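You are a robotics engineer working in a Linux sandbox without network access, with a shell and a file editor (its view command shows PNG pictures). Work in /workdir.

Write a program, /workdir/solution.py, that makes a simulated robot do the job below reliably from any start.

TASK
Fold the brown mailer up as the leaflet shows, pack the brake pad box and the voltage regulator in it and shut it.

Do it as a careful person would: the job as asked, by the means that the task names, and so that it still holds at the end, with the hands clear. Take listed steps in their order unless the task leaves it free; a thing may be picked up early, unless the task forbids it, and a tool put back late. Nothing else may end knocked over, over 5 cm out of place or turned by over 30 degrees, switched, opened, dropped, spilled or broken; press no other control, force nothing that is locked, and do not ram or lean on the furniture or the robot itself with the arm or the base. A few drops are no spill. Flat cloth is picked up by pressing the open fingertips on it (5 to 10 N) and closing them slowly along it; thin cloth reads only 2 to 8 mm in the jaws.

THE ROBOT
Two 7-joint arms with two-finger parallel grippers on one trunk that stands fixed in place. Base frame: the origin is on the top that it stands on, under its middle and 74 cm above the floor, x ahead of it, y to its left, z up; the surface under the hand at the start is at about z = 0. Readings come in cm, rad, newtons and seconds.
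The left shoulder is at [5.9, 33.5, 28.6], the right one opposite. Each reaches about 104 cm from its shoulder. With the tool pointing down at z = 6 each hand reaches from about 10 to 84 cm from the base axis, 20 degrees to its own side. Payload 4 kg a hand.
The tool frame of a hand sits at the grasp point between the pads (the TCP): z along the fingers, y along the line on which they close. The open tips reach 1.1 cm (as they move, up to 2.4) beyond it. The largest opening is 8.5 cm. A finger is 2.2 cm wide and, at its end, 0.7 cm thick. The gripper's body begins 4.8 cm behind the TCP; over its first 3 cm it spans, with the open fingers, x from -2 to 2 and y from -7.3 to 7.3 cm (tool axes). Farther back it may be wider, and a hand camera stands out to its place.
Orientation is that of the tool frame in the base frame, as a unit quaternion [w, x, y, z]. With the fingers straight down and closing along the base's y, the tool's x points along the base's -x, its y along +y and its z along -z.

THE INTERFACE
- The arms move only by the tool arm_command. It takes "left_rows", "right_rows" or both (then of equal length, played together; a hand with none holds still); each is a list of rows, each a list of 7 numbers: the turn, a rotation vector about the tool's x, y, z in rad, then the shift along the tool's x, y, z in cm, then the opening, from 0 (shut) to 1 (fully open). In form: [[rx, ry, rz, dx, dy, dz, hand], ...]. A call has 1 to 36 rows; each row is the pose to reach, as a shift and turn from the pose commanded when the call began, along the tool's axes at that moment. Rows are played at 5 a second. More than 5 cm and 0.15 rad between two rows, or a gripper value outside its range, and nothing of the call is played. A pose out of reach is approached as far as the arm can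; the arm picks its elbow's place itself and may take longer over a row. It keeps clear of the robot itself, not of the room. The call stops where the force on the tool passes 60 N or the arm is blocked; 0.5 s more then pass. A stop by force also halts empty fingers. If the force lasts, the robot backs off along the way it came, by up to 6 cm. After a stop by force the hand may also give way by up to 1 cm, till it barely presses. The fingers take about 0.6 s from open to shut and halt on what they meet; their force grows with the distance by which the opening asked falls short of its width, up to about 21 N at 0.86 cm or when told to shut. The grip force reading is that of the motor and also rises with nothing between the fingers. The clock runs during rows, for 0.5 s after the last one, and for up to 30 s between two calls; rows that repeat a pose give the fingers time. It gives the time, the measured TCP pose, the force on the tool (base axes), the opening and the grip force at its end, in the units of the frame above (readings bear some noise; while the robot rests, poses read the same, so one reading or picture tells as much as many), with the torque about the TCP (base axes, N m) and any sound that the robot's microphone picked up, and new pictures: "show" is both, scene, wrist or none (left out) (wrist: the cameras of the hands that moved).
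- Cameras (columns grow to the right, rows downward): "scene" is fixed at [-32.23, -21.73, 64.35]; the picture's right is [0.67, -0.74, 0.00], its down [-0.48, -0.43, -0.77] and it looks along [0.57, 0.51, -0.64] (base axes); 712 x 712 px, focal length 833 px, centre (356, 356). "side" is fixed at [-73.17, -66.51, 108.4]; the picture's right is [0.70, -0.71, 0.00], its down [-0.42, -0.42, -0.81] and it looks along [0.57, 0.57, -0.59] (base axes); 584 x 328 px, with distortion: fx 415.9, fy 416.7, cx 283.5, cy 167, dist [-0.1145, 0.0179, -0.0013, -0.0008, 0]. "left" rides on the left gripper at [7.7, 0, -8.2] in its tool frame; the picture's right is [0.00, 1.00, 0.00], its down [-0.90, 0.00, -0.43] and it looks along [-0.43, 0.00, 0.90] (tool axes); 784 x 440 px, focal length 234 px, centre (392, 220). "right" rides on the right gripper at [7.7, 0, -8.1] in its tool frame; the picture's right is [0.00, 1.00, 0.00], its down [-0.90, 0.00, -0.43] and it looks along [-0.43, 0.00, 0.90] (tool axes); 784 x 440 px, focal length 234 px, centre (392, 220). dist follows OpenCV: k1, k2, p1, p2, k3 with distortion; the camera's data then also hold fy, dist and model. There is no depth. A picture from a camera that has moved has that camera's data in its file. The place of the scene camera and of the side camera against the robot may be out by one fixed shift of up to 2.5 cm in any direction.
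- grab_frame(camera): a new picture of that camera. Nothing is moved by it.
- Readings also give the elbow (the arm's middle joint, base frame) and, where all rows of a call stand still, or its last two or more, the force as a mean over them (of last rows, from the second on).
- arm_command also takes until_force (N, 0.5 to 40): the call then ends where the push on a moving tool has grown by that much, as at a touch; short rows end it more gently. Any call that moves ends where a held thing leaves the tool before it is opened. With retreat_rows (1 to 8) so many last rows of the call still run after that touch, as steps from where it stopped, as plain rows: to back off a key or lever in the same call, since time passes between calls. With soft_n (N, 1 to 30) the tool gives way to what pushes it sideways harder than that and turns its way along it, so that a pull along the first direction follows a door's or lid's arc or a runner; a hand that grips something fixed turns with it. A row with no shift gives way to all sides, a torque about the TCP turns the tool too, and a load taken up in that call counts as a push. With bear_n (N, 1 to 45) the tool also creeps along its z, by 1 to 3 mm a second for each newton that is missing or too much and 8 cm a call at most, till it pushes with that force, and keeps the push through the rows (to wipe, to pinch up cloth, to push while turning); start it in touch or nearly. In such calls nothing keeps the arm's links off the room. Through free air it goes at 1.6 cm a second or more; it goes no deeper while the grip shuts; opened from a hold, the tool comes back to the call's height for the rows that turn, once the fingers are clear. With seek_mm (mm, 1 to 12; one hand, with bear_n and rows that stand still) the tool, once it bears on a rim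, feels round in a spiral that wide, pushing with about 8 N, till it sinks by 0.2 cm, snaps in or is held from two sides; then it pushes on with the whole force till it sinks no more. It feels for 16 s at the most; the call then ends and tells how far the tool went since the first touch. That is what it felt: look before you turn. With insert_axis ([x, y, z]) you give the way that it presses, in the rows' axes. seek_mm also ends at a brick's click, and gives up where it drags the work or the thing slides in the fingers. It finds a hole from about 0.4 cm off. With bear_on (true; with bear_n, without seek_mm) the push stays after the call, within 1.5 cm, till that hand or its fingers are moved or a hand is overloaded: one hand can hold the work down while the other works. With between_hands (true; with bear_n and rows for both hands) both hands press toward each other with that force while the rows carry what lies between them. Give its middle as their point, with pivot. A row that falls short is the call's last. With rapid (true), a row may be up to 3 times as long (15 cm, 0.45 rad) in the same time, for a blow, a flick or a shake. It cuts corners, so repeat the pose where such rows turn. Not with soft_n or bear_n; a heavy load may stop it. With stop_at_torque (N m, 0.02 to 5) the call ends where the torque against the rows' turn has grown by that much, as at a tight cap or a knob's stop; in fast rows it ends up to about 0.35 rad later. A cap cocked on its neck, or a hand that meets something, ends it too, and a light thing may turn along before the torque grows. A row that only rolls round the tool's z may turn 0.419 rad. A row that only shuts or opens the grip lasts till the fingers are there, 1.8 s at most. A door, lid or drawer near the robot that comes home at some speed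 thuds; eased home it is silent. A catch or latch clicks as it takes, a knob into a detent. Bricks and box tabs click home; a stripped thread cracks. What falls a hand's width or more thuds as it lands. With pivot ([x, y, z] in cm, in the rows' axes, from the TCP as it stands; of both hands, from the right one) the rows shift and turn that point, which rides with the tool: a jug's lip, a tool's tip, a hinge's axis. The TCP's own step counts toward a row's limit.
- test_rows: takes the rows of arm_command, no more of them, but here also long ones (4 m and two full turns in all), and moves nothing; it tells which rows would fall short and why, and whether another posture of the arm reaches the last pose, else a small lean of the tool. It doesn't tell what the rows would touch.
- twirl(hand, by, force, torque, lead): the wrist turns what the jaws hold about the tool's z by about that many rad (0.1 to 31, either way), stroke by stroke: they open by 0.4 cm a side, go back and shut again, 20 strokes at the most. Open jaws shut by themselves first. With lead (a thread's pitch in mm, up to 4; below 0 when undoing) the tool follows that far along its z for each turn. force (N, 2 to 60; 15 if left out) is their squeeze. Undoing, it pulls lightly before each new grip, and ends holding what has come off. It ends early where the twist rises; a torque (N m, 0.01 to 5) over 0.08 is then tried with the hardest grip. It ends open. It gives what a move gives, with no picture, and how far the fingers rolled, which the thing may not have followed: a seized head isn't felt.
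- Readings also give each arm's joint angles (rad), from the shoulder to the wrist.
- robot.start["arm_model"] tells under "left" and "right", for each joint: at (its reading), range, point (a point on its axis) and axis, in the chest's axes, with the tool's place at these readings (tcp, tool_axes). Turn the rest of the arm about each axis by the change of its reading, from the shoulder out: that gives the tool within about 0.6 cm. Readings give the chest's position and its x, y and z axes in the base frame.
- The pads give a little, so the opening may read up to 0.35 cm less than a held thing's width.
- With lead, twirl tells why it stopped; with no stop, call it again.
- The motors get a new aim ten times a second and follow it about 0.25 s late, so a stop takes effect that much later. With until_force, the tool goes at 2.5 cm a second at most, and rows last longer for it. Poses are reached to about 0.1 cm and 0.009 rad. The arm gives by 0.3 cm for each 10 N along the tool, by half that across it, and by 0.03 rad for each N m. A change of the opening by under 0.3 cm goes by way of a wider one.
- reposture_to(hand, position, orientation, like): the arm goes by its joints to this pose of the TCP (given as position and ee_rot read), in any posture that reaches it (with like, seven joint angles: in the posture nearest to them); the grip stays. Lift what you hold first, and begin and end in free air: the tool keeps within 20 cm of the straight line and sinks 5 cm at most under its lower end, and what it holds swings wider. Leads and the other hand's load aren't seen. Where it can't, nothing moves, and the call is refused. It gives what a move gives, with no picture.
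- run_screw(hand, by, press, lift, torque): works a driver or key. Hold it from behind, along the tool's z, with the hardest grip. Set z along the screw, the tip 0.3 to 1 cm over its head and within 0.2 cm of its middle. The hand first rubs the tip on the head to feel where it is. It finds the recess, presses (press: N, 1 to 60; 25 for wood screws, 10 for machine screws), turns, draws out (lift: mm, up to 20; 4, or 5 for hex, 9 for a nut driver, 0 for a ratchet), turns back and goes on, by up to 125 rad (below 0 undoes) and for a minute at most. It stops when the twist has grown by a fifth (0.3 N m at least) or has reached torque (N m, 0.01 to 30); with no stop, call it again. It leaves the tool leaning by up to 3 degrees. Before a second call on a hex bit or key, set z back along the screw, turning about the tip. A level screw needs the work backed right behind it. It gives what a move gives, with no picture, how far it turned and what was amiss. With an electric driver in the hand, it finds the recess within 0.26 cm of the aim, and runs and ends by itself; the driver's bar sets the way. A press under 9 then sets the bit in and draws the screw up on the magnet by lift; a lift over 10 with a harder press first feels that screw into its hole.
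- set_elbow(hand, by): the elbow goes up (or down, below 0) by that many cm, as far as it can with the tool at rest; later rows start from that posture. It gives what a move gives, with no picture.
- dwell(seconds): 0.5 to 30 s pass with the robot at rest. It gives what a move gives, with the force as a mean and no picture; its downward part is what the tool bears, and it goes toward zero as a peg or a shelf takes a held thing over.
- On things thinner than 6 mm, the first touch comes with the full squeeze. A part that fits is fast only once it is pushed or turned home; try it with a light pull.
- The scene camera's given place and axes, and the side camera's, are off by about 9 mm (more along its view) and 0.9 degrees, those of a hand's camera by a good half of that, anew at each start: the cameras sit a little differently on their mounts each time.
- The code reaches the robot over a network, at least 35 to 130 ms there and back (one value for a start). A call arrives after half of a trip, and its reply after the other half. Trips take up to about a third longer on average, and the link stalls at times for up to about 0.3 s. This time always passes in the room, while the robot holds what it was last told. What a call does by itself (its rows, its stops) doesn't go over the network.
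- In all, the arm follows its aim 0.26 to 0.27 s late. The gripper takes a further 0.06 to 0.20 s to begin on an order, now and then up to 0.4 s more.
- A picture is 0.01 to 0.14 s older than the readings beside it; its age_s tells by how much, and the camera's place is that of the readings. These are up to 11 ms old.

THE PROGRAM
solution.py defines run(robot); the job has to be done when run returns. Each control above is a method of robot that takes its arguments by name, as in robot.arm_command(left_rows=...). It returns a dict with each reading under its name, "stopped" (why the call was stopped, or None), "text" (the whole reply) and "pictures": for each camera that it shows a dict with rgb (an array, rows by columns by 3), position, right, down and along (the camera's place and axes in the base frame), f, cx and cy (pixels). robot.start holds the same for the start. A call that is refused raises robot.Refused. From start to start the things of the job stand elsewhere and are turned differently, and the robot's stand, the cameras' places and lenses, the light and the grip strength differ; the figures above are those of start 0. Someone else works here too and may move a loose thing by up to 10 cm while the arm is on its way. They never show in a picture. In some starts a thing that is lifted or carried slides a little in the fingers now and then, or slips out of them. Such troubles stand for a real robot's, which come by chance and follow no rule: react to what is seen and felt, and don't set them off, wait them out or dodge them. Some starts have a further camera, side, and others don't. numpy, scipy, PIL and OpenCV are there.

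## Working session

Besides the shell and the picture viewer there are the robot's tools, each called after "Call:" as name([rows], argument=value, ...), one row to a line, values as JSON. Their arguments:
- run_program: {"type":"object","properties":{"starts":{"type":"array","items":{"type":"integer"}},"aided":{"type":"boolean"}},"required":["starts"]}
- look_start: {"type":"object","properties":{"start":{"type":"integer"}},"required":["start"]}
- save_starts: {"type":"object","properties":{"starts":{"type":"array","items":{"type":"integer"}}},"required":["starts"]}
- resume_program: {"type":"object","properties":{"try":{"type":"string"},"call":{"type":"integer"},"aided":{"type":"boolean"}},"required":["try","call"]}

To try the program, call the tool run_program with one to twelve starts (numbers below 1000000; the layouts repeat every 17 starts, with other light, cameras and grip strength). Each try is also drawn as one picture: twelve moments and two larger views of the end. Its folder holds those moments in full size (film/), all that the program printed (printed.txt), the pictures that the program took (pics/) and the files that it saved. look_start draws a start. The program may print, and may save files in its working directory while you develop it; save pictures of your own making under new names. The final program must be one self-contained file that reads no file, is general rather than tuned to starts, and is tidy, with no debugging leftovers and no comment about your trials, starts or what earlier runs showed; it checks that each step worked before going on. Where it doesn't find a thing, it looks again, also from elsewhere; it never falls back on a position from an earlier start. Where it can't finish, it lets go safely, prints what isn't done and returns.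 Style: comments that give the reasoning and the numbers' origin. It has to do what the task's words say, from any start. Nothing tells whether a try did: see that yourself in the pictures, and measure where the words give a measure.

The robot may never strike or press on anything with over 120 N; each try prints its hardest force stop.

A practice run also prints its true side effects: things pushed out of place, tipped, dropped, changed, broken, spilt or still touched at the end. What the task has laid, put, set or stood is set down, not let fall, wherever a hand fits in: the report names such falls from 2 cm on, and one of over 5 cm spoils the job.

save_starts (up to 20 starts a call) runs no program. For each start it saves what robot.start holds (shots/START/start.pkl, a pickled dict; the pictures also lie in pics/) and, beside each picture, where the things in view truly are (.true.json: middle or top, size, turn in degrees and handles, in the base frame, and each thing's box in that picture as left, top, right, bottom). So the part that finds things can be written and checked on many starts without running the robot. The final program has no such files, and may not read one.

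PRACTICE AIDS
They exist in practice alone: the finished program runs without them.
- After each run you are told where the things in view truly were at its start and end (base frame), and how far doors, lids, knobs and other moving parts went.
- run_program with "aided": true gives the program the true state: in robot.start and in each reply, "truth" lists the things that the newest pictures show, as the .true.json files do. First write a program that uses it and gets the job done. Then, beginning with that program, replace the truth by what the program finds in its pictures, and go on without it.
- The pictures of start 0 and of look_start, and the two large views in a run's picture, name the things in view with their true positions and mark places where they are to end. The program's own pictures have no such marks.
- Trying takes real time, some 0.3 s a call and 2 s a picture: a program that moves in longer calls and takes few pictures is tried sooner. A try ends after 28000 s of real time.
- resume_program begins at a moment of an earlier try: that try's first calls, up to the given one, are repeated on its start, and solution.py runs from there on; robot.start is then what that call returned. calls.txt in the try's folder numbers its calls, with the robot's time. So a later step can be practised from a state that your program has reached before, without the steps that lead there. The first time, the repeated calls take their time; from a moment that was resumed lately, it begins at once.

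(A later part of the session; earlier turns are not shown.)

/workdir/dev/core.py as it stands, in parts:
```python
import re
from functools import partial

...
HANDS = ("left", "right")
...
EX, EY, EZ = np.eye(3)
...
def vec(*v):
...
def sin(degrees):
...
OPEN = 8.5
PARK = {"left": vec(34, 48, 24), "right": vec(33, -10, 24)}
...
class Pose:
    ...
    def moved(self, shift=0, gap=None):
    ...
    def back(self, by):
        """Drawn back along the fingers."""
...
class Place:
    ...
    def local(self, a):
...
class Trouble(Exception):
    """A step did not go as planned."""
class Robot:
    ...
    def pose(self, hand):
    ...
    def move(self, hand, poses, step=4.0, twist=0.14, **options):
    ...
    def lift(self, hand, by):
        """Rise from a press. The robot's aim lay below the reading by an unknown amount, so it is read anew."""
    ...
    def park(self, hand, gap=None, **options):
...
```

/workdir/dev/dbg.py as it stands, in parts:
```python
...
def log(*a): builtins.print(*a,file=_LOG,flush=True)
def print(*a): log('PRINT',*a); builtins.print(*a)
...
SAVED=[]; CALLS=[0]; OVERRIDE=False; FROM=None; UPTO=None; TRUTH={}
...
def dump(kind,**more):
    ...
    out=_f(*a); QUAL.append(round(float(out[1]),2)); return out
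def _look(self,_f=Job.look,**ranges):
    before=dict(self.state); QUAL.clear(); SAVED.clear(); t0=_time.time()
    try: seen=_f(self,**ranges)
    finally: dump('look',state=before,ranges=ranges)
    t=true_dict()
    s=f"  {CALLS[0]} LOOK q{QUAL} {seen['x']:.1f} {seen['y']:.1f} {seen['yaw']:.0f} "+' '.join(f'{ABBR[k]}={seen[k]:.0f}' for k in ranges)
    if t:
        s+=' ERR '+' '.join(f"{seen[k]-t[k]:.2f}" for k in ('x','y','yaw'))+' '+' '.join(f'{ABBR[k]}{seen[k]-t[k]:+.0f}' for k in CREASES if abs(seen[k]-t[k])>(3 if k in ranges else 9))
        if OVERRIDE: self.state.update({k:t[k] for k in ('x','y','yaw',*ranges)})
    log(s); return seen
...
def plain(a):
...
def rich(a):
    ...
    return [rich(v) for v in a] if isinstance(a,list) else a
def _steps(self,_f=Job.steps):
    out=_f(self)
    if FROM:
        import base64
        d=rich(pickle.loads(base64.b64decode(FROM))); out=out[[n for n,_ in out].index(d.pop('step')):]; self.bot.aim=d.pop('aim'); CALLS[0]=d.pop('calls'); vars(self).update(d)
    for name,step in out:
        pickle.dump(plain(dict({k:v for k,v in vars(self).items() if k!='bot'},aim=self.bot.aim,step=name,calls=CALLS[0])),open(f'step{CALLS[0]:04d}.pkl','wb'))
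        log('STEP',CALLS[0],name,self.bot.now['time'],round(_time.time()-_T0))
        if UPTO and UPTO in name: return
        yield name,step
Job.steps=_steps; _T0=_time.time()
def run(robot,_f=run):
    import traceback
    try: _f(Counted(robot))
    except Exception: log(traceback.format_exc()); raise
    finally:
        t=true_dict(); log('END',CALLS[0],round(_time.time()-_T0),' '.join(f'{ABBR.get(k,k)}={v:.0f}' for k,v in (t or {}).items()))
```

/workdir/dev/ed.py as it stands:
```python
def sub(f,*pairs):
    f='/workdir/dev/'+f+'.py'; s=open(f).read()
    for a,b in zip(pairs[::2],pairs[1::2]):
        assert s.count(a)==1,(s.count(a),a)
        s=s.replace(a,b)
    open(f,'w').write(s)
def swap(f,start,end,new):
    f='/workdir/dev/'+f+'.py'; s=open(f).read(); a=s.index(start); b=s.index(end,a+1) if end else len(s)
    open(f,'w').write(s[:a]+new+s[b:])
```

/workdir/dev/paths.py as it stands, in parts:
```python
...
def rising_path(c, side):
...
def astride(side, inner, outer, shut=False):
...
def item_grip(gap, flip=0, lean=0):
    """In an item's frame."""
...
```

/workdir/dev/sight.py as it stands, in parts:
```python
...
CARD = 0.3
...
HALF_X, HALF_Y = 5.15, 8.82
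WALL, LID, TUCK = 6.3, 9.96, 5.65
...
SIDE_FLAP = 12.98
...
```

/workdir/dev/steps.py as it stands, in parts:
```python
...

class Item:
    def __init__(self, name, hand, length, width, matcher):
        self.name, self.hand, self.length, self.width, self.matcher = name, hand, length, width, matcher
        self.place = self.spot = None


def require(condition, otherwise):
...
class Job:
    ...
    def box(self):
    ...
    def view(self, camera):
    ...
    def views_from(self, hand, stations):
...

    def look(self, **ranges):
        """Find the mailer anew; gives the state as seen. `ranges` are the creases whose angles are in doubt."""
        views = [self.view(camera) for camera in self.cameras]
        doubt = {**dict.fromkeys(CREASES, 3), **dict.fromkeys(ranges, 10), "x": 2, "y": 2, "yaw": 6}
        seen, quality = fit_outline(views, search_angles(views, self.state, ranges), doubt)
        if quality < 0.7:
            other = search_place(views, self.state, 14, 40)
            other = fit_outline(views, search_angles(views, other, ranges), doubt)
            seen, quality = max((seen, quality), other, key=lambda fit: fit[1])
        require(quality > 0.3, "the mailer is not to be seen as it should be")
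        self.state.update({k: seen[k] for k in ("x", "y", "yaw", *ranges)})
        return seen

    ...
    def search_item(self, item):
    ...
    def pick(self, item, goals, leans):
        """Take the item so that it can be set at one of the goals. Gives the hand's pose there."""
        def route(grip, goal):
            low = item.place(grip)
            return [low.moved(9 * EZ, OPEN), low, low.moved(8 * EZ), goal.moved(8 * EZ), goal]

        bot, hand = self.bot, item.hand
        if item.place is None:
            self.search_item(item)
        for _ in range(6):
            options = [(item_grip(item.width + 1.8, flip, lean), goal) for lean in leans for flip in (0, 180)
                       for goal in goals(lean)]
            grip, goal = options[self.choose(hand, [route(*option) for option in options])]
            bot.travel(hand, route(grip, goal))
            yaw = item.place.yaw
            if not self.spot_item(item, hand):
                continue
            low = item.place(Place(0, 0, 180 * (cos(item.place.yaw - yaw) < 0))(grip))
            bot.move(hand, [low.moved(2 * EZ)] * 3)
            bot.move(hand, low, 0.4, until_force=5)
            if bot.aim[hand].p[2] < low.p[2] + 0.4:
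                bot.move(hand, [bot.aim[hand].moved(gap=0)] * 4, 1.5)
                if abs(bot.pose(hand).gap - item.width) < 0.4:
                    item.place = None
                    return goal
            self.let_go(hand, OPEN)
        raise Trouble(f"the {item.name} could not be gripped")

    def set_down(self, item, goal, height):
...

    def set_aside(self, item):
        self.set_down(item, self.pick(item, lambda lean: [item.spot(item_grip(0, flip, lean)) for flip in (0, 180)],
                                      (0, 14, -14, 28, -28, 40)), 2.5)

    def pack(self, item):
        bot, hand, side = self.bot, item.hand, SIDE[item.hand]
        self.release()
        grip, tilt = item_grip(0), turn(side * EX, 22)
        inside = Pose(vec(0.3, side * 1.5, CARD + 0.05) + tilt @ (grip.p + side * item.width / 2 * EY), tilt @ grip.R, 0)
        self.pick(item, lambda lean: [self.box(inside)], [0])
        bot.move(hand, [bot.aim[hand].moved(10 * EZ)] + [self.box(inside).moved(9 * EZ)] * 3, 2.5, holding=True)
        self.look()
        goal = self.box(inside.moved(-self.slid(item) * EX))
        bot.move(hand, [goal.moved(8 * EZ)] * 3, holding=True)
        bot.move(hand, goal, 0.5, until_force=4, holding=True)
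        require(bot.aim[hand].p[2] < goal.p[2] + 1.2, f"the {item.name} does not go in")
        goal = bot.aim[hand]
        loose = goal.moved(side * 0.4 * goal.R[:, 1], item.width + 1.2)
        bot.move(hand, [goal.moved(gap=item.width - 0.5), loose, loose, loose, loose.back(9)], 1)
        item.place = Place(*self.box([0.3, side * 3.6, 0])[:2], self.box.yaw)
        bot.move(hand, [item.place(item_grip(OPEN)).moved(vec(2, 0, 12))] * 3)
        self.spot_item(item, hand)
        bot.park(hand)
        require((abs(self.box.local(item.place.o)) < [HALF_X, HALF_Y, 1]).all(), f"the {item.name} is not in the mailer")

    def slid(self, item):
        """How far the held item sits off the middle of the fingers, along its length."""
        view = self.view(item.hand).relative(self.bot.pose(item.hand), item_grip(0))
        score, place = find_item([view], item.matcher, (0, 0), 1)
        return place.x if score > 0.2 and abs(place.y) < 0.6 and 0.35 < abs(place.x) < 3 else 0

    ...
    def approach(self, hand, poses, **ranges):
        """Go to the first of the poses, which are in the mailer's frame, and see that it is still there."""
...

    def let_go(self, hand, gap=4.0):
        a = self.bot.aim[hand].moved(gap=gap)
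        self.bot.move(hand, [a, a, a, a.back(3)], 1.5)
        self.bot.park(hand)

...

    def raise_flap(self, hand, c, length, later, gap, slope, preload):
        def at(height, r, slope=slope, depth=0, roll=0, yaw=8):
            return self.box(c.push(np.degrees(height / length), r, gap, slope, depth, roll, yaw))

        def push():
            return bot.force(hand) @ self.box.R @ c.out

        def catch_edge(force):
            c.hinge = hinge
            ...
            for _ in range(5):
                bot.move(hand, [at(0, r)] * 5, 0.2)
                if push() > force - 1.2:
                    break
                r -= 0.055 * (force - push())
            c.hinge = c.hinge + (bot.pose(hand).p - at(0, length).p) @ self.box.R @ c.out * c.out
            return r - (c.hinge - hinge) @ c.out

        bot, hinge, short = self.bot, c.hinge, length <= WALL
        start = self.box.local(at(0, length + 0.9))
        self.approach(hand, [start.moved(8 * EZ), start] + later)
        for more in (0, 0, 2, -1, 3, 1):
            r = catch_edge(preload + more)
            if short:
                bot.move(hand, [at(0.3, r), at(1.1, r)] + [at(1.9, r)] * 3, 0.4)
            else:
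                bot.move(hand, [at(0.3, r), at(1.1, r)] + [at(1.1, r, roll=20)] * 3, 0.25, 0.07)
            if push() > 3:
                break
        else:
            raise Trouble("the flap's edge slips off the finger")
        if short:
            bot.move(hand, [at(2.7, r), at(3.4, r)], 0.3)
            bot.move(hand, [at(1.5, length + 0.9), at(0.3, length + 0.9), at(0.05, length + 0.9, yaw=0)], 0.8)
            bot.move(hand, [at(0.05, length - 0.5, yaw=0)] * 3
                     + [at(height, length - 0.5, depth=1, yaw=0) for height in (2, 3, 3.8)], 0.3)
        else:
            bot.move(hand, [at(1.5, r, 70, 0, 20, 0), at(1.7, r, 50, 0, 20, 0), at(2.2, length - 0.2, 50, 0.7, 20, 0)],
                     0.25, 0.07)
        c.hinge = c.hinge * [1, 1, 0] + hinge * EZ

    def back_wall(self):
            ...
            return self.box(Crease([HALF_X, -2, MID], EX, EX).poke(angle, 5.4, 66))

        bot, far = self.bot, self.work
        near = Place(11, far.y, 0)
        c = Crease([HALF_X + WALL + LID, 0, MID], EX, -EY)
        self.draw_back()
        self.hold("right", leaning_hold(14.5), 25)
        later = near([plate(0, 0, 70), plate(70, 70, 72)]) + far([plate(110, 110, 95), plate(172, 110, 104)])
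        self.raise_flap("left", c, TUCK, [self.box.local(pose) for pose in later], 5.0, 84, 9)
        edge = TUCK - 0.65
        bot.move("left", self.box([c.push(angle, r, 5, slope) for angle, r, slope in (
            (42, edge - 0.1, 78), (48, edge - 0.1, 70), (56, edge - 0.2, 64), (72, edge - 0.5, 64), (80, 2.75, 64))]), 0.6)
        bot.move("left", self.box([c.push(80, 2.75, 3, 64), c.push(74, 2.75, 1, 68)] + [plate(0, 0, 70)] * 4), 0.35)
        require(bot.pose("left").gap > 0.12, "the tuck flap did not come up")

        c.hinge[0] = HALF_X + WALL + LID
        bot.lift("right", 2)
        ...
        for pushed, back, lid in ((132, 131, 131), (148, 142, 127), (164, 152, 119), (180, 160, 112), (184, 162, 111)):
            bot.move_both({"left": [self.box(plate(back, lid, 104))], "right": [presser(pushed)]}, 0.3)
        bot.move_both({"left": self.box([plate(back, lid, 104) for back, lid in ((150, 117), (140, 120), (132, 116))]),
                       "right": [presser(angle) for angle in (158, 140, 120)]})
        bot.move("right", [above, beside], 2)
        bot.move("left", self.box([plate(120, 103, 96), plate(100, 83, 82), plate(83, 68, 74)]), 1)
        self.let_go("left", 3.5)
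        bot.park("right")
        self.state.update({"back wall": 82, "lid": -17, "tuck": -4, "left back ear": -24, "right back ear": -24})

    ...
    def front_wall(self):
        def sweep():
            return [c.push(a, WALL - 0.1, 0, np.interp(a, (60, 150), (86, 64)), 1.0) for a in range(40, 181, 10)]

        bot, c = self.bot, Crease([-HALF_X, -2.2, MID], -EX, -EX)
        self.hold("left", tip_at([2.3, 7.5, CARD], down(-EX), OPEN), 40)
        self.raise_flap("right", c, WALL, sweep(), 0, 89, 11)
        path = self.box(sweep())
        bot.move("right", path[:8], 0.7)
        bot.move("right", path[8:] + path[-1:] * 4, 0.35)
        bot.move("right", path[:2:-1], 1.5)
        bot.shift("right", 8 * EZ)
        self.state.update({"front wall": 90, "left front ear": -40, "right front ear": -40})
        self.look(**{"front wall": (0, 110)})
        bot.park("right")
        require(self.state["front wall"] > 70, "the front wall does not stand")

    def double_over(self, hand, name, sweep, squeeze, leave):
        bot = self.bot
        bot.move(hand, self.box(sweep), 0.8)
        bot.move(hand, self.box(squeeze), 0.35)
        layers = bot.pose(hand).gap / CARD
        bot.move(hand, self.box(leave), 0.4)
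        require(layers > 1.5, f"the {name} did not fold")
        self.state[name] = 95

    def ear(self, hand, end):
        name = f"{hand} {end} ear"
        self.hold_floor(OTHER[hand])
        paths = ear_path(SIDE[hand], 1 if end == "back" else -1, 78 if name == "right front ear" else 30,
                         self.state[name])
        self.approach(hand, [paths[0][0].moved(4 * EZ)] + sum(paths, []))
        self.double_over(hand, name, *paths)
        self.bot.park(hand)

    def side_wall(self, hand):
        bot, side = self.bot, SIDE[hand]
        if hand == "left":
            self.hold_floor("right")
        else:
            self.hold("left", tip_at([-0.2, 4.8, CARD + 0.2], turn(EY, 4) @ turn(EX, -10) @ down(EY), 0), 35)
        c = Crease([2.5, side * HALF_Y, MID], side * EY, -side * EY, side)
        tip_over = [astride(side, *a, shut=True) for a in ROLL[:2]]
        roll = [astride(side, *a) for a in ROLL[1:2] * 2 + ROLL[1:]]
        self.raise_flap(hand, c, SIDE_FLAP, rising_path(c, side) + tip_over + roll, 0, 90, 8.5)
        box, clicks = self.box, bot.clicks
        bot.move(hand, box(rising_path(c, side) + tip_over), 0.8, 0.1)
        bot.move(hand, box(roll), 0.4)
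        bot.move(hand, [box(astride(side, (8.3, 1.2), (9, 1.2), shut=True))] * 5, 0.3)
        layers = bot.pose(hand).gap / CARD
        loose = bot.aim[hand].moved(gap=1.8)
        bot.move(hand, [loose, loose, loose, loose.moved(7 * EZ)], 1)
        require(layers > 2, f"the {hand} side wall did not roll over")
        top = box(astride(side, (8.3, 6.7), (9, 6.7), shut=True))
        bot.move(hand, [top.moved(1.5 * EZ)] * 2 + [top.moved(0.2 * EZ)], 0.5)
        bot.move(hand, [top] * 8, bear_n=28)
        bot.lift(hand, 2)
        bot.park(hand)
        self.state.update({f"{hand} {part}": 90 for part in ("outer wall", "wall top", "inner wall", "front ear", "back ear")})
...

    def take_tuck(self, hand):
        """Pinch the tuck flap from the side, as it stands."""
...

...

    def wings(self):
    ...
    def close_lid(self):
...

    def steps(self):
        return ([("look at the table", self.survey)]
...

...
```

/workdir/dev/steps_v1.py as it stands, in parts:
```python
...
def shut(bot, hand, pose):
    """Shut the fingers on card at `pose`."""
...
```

```bash
cd /workdir/dev && ./L s4 212:220; ./L s7 125:147 | grep -v LOOK; ./L s7 160:183 | grep -E "double|STEP";  ./L s7 208:218; ./L s7 219:269 | grep -v catch_edge
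```

```text
== 045_start4
 212 side_wall:1212 L [28.6 30.3 12.4] w0.03 | B=82 lFe=88 lBe=88 lO=84
 213 side_wall:1212 L [28.8 26.6 11.2] F[1 2 1] w0.03 | lFe=106 lBe=98 lO=91 lT=30 lI=13
 214 side_wall:1213 L [29 26.9 3.7] F[-1 -3 3] w2.32 | lFe=90 lBe=89 lO=89 lT=84 lI=83
 215 side_wall:1214 L [29 27.3 3.7] F[1 1 7] w0.95 | lT=70 lI=110
 216 side_wall:1217 L [29 27.3 10.5] w1.86
 217 side_wall:1220 L [28.9 27.2 9.3] w0.00
 218 side_wall:1221 L [28.9 27.2 9.2] F[-4 0 29] w0.00
 219 lift:267 L [28.8 27.3 10.3] err[-0.05 0.04 -0.85] w0.00
PRINT the left side wall's tab did not click home
END 220 923 F=85 B=82 L=-21 T=4 lFe=90 rFe=82 lBe=90 rBe=82 lO=90 lT=69 lI=109 rO=-0 rT=0 rI=-0 lW=-1 rW=-0 x=28 y=19 yaw=1
== 045_start7
 125 catch_edge:1073 R [15.7 14.9 2.4] err[-0.62 -0.03 -0 ] F[-10 -2 0] w0.01 | box 28.2 17.3 0
 126 raise_flap:1086 R [15.9 14.9 4 ] err[-0.57 -0.05 -0.06] F[-8 -1 -2] w0.01 | box 28.2 17.3 1 F=15
 127 raise_flap:1094 R [17 15 5.4] w0.01 | box 28.3 17.3 1 F=4
 128 raise_flap:1095 R [14.9 15.1 2.5] w0.01
 129 raise_flap:1096 R [16.4 15 4.7] err[-0.85 -0.08 -0.04] F[-12 -1 1] w0.01 | F=24
 130 front_wall:1174 R [23 15.1 7.1] F[-2 1 1] w0.01 | F=109
 131 front_wall:1175 R [26.1 15.2 3.8] err[-0.29 0.1 1.85] F[-10 -10 36] w0.01 | F=162 lFe=-79 rFe=-79
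 132 front_wall:1176 R [19.7 15 7.2] w0.01 | F=88 lFe=-40 rFe=-40
 133 front_wall:1177 R [19.7 15.2 15.3] w0.01
STEP 137 fold in the right front ear 338.1 514
 144 double_over:1185 R [27 6.5 4.4] err[0.22 -0.09 0.21] w0.01 | rFe=82
 145 double_over:1186 R [23.4 10.6 5.1] w0.77 | rFe=172
 146 double_over:1188 R [25.4 4.3 8.3] w4.48 | rFe=82
 147 double_over:1188 R [25.4 3.9 9.8] w4.48
STEP 160 fold in the left front ear 427.0 652
 179 double_over:1185 L [25.9 29.8 2.9] w0.03 | F=92 lFe=68
 180 double_over:1186 L [23.2 24.8 3.6] F[1 1 3] w0.77 | F=89 lFe=172
 181 double_over:1188 L [25 34.4 5.2] w4.46 | box 28.2 17.8 1 lFe=82
 182 double_over:1188 L [25.1 35.4 6 ] w4.46
STEP 183 fold in the left back ear 494.1 748
== 045_start7
 208 catch_edge:1073 L [30.4 41 2.4] err[0.11 0.33 0.03] F[-1 11 -0] w0.00
 209 raise_flap:1088 L [31 41.1 3 ] err[-0.02 0.32 -0.09] F[0 8 1] w0.00 | lT=4 lI=4
 210 raise_flap:1099 L [31.2 41.3 2.5] F[-0 5 4] w0.00 | box 28.3 17.9 1 lO=7
 211 side_wall:1212 L [29 29.4 12.3] w0.00 | lFe=88 lBe=88 lO=84
 212 side_wall:1212 L [29.1 25.7 11.2] w0.00 | lFe=97 lBe=99 lO=91 lT=33 lI=13
 213 side_wall:1213 L [29.3 25.8 3.7] err[-0 -0.22 0.09] F[-1 -6 3] w2.49 | box 28.3 18.0 1 lFe=89 lBe=89 lT=94 lI=69
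 214 side_wall:1214 L [29.3 26.5 3.8] err[0 0.17 0.2 ] F[1 3 6] w0.92 | lT=72 lI=108
 215 side_wall:1217 L [29.3 26.3 10.6] w1.84 | lT=74 lI=105
 216 side_wall:1220 L [29.3 26.2 9.2] w0.02
 217 side_wall:1221 L [29.2 26.2 8.9] err[-0.02 -0.15 -0.16] F[-3 -0 27] w0.02 heard: click | lT=94 lI=85
 218 lift:267 L [29.2 26.3 10 ] err[-0.03 0.15 -0.9 ] w0.02
== 045_start7
STEP 219 roll over the right side wall 607.6 937
 220 lift:267 R [29.8 9.6 1.4] err[-0.02 -0.17 -1.86] w8.49 | box 28.2 17.8 0
ROOM left approach:985 0.08
 226 LOOK q[0.85] 28.2 17.7 1 ERR 0.04 -0.09 0.89 rFe+13 rBe+13
 228 bear:995 L [28 23 3.3] w0.02
 229 bear:997 L [28.1 23 2.7] err[-0 -0.06 -0.42] F[-1 -2 31] w0.02 | box 28.3 17.8 0
 232 travel:311 R [30.6 -6.2 10.3] w0.00 | box 28.3 17.8 1
 235 LOOK q[0.78] 28.2 17.7 1 ERR -0.12 -0.09 0.94 rFe+13 rBe+13
 242 raise_flap:1088 R [31.5 -5.1 3 ] err[-0.03 -0.36 -0.06] F[-0 -8 1] w0.00 | rT=4 rI=4
 243 raise_flap:1099 R [31.7 -5.4 2.5] F[0 -2 2] w0.00 | box 28.3 17.9 1 rO=6
 244 side_wall:1212 R [29.4 6.4 12.4] w0.00 | rBe=88 rO=83
 245 side_wall:1212 R [29.4 10.2 11.4] F[0 -2 -0] w0.00 | rBe=98 rO=91 rT=30 rI=13
 246 side_wall:1213 R [29.3 10 3.9] err[-0.06 0.28 0.27] F[-2 3 4] w2.44 | rFe=89 rBe=89 rT=94 rI=68
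 247 side_wall:1214 R [29.3 9.4 3.9] err[-0.06 -0.08 0.34] F[-2 -1 7] w0.91 | rT=71 rI=109
 248 side_wall:1217 R [29.4 9.5 10.8] w1.86 | rT=75 rI=104
 249 side_wall:1220 R [29.4 9.5 9.3] w0.00 | box 28.3 17.9 0
 250 side_wall:1221 R [29.4 9.7 8.9] err[0.09 0.21 -0.18] F[-3 -4 24] w0.00 heard: click | rT=94 rI=86
 251 lift:267 R [29.3 9.5 9.3] err[-0.11 -0.26 -1.57] w0.00
 252 park:284 R [33.1 -10 24.3] err[0.07 0.04 0.27] w0.00 | box 28.3 17.9 1
STEP 252 pack the voltage regulator 693.4 1073
 253 lift:267 L [28.2 23 3.7] err[0.02 0.1 -1.07] w0.02
 258 ITEM 33.8 46.2 181 ERR [-0.26 -0.35] 1.0
 259 pick:930 L [33.7 46 4.9] err[-0.08 -0.29 0.08] w6.20
 260 pick:931 L [33.8 46.4 2.7] err[0.1 0.2 -0.09] w6.20
 261 pick:933 L [33.8 46.4 2.7] err[0.1 0.2 -0.08] w4.39
 262 pack:958 L [28.8 20.4 12.7] err[0.16 0.13 -0.02] w4.39 | volta [28.9 21.1 11.1] -180.0
 265 LOOK q[0.8] 28.4 18.1 1 ERR 0.14 0.15 -0.05
 267 pack:961 L [29.2 20.6 11.7] w4.39 | volta [29.3 21.2 10.1] -179.0
 268 pack:962 L [29.1 20.7 3.7] err[0.03 0.34 -0.03] w4.39 | volta [29.2 21.4 2.1] -179.0
 269 pack:966 L [29.2 17.7 12.2] w5.62 | volta [29.3 21.7 1.2] -180.0
Traceback (most recent call last):
 File "solution.py", line 1433, in run
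 try: _f(Counted(robot))
 ~~^^^^^^^^^^^^^^^^
 File "solution.py", line 1301, in run
 step()
 ~~~~^^
 File "solution.py", line 967, in pack
 item.place = Place(*self.box([0.3, side * 3.6, 0])[:2], self.box.yaw)
 ~~~~~~~~^^^^^^^^^^^^^^^^^^^^^^
 File "solution.py", line 83, in __call__
 return [self(b) for b in a]
 ~~~~^^^
 File "solution.py", line 84, in __call__
 return self.o + np.asarray(a, float) @ self.R.T
 ~~~~~~~~~~~~~~~~~~~~~^~~~~~~~~~
ValueError: matmul: Input operand 0 does not have enough dimensions (has 0, gufunc core with signature (n?,k),(k,m?)->(n?,m?) requires 1)

END 269 1130 F=85 B=85 L=-21 T=4 lFe=89 rFe=89 lBe=89 rBe=89 lO=90 lT=94 lI=85 rO=90 rT=94 rI=86 lW=-0 rW=-0 x=28 y=18 yaw=1
```

```bash
cd /workdir/dev && python3 - <<'E'
from ed import *
sub('steps','self.box([0.3, side * 3.6, 0])','self.box(vec(0.3, side * 3.6, 0))',
'''        self.pick(item, lambda lean: [self.box(inside)], [0])
''','''        if item.place is None:
            self.search_item(item)
        if self.packed(item):
            return
        if np.linalg.norm(item.place.o - item.spot.o) > 12:
            self.set_aside(item, 9)
        self.pick(item, lambda lean: [self.box(inside)], [0])
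        seat = self.seat(item)
''',
'''        goal = self.box(inside.moved(-self.slid(item) * EX))''','''        goal = self.box(inside.moved((seat * (abs(seat) < 0.8) - self.seat(item, seat)) * EX))''',
'goal.p[2] + 1.2, f"the {item.name} does not go in")','goal.p[2] + 2.6, f"the {item.name} does not go in")',
'''        require((abs(self.box.local(item.place.o)) < [HALF_X, HALF_Y, 1]).all(), f"the {item.name} is not in the mailer")

    def slid(self, item):''','''        require(self.packed(item), f"the {item.name} is not in the mailer")

    def packed(self, item):
        return (abs(self.box.local(item.place.o)) < [HALF_X - 1, HALF_Y - 1, 1]).all()

    def seat(self, item, otherwise=0):''',
'0.35 < abs(place.x) < 3 else 0','abs(place.x) < 3 else otherwise',
'def set_aside(self, item):','def set_aside(self, item, height=2.5):','-28, 40)), 2.5)','-28, 40)), height)',
'''            bot.move(hand, [low.moved(2 * EZ)] * 3)
            bot.move(hand, low, 0.4, until_force=5)''','''            bot.move(hand, [low.moved(7 * EZ)] * 3)
            bot.move(hand, low, 0.5, until_force=5)''',
'self.state[name] = 95','self.state[name] = 90',
'def raise_flap(self, hand, c, length, later, gap, slope, preload):','def raise_flap(self, hand, name, c, length, later, gap, slope, preload):',
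'''        for more in (0, 0, 2, -1, 3, 1):
            r = catch_edge(preload + more)
            if short:
                bot.move(hand, [at(0.3, r), at(1.1, r)] + [at(1.9, r)] * 3, 0.4)
            else:
                bot.move(hand, [at(0.3, r), at(1.1, r)] + [at(1.1, r, roll=20)] * 3, 0.25, 0.07)
            if push() > 3:
                break
        else:
            raise Trouble("the flap's edge slips off the finger")
        if short:
            bot.move(hand, [at(2.7, r), at(3.4, r)], 0.3)
            bot.move(hand, [at(1.5, length + 0.9), at(0.3, length + 0.9), at(0.05, length + 0.9, yaw=0)], 0.8)
''','''        if length * sin(self.state[name]) > 2:
            bot.move(hand, at(0.4, length + 0.9), 1.5)
        else:
            require(any(lift(catch_edge(preload + more)) for more in (0, 0, 2, -1, 3, 1)),
                    f"the edge of the {name} slips off the finger")
        if short:
            bot.move(hand, at(0.05, length + 0.9, yaw=0))
''','''        else:
            bot.move(hand, [at(1.5, r, 70, 0, 20, 0), at(1.7, r, 50, 0, 20, 0), at(2.2, length - 0.2, 50, 0.7, 20, 0)],
                     0.25, 0.07)
''','''        else:
            bot.move(hand, at(2.2, length - 0.2, 50, 0.7, 20, 0), 0.25, 0.07)
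''','''        bot, hinge, short = self.bot''','''        def lift(r):
            top = at(1.9, r) if short else at(1.1, r, roll=20)
            bot.move(hand, [at(0.3, r), at(1.1, r), top], 0.4 if short else 0.25, 0.07)
            if push() < 3:
                return False
            if short:
                bot.move(hand, [at(2.7, r), at(3.4, r), at(1.5, length + 0.9), at(0.3, length + 0.9)], 0.4)
            else:
                bot.move(hand, [at(1.5, r, 70, 0, 20, 0), at(1.7, r, 50, 0, 20, 0)], 0.25, 0.07)
            return True

        bot, hinge, short = self.bot''',
'self.raise_flap("left", c, TUCK','self.raise_flap("left", "tuck", c, TUCK','self.raise_flap("right", c, WALL','self.raise_flap("right", "front wall", c, WALL',
'''        bot.move("right", path[:8], 0.7)
''','''        bot.move("right", path[:8] + path[7:8] * 3, 0.7)
        require(bot.force("right") @ self.box.R @ c.out > 1, "the front wall has slipped off the finger")
''',
'''    def look(self, **ranges):''','''    def overview(self):
        x, y = np.clip(self.box.x, 26, 32), self.box.y
        return (self.views_from("right", [(x - 4, min(y - 15, 22), -EY)]) + self.views_from("left", [(x + 4, y + 17, EY)])
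                + [self.view("scene")])

    def look(self, views=None, **ranges):''',
'views = [self.view(camera) for camera in self.cameras]','views = views or [self.view(camera) for camera in self.cameras]')
swap('steps','''        self.raise_flap(hand, c, SIDE_FLAP''','''    def take_tuck(''','''        squeeze, top = (astride(side, (8.3, z), (9, z), shut=True) for z in (1.2, 6.7))
        if self.state[f"{hand} outer wall"] > 80:
            self.approach(hand, [roll[-1].moved(9 * EZ)] + roll[-1:])
            bot.move(hand, self.box(roll[-1].moved(0.3 * c.out)), 0.5)
        else:
            rising = rising_path(c, side) + tip_over
            self.raise_flap(hand, f"{hand} outer wall", c, SIDE_FLAP, rising + roll, 0, 90, 8.5)
            bot.move(hand, self.box(rising), 0.8, 0.1)
            bot.move(hand, self.box(roll), 0.4)
        clicks, top = bot.clicks, self.box(top)
        bot.move(hand, [self.box(squeeze)] * 5, 0.3)
        layers = bot.pose(hand).gap / CARD
        loose = bot.aim[hand].moved(gap=1.8)
        bot.move(hand, [loose, loose, loose, loose.moved(7 * EZ)], 1)
        require(layers > 2, f"the {hand} side wall did not roll over")
        self.state.update({f"{hand} {part}": 90 for part in ("outer wall", "wall top", "inner wall")})
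        self.state.update({"front wall": 85, "back wall": 84})
        bot.move(hand, [top.moved(1.5 * EZ)] * 2 + [top.moved(0.2 * EZ)], 0.5)
        for force, sway in ((30, 0), (42, 0), (42, 0.3), (42, 0.5)):
            pressed = bot.aim[hand]
            bot.move(hand, [pressed.moved(sway * sin(a) * self.box.R @ c.out) for a in range(0, 361, 45)], bear_n=force)
            if bot.clicks > clicks:
                break
        bot.lift(hand, 2)
        bot.park(hand)
        require(bot.clicks > clicks, f"the {hand} side wall's tab did not click home")

''')
swap('steps','    def steps(',None,'''    def shut(self):
        self.wings()
        self.close_lid()

    def steps(self):
        """(what it is, how it is done, the creases that are in doubt if it fails)"""
        bent = (0, 100)
        steps = [("look at the table", self.survey, None)]
        steps += [(f"set the {item.name} aside", partial(self.set_aside, item), {}) for item in self.items]
        steps += [("fold up the back wall", self.back_wall, {"back wall": bent, "tuck": (0, 70)}),
                  ("fold up the front wall", self.front_wall, {"front wall": bent})]
        steps += [(f"fold in the {hand} {end} ear", partial(self.ear, hand, end), {f"{hand} {end} ear": (-50, 100)})
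                  for hand in ("right", "left") for end in ("front", "back")]
        steps += [(f"roll over the {hand} side wall", partial(self.side_wall, hand), {f"{hand} outer wall": bent})
                  for hand in HANDS]
        steps += [(f"pack the {item.name}", partial(self.pack, item), {}) for item in self.items]
        return steps + [("shut the lid", self.shut, {"lid": (-35, 95), "tuck": (-30, 95)})]

    def withdraw(self):
        """Let go safely: a held item is set down, and each hand backs out along its fingers, the holding one last."""
        bot = self.bot
        for item in sorted(self.items, key=lambda item: item.hand in self.holds):
            hand = item.hand
            with suppress(Trouble, bot.io.Refused):
                if bot.aim[hand].gap == 0 and bot.pose(hand).gap > 3:
                    self.set_down(item, item.spot(item_grip(0)), 10)
                elif bot.aim[hand].p[2] < PARK[hand][2] - 0.5:
                    gap = bot.pose(hand).gap
                    self.let_go(hand, min(OPEN, gap + 1.5) if gap > 0.12 else 0, 7)
            with suppress(Trouble, bot.io.Refused):
                bot.park(hand)
        self.holds = {}

    def attempt(self, name, step, doubts):
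        for again in range(TRIES):
            try:
                if again and doubts is not None:
                    self.look(self.overview(), **doubts)
                step()
                return True
            except (Trouble, self.bot.io.Refused) as trouble:
                print(f"Trying to {name}: {trouble}")
                self.withdraw()
        return False


def run(robot):
    job = Job(robot)
    steps = job.steps()
    while steps and job.attempt(*steps[0]):
        steps.pop(0)
    print("Not done: " + "; ".join(step[0] for step in steps) if steps else "The mailer is folded, packed and shut.")
''')
sub('steps','def let_go(self, hand, gap=4.0):','def let_go(self, hand, gap=4.0, back=3):','a.back(3)], 1.5)','a.back(back)], 1.5)','class Item:','TRIES = 4\n\n\nclass Item:',
'''                         self.state[name])''','''                         min(self.state[name], -10))''','"left back ear": -24, "right back ear": -24','"left back ear": -29, "right back ear": -29','"lid": -17, "tuck": -4','"lid": -19, "tuck": 4')
sub('core','from functools','from contextlib import suppress\nfrom functools')
swap('dbg','def _steps(','Job.steps=_steps','''def _steps(self,_f=Job.steps):
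    out=_f(self)
    if FROM:
        import base64
        d=rich(pickle.loads(base64.b64decode(FROM))); out=out[[s[0] for s in out].index(d.pop('step')):]; self.bot.aim=d.pop('aim'); CALLS[0]=d.pop('calls'); vars(self).update(d)
    return out
def _attempt(self,name,*a,_f=Job.attempt):
    pickle.dump(plain(dict({k:v for k,v in vars(self).items() if k!='bot'},aim=self.bot.aim,step=name,calls=CALLS[0])),open(f'step{CALLS[0]:04d}.pkl','wb'))
    log('STEP',CALLS[0],name,self.bot.now['time'],round(_time.time()-_T0))
    return False if UPTO and UPTO in name else _f(self,name,*a)
Job.attempt=_attempt
def _seat(self,item,*a,_f=Job.seat):
    SAVED.clear(); out=_f(self,item,*a); P=self.bot.pose(item.hand); dump('seat',name=item.name,hand=vars(P)); t=TRUTH.get(item.name)
    log(f'  {CALLS[0]} SEAT {out:.2f}',f"true {-(t['centre']-P.p)@P.R[:,0]:.2f}" if t else ''); return out
Job.seat=_seat
''')
sub('dbg','def _look(self,_f=Job.look,**ranges):','def _look(self,views=None,_f=Job.look,**ranges):','QUAL.clear(); SAVED.clear(); t0','QUAL.clear(); SAVED[:]=SAVED[-len(views):] if views else []; t0','seen=_f(self,**ranges)','seen=_f(self,views,**ranges)')
E
./B
```

```text
(no output)
```

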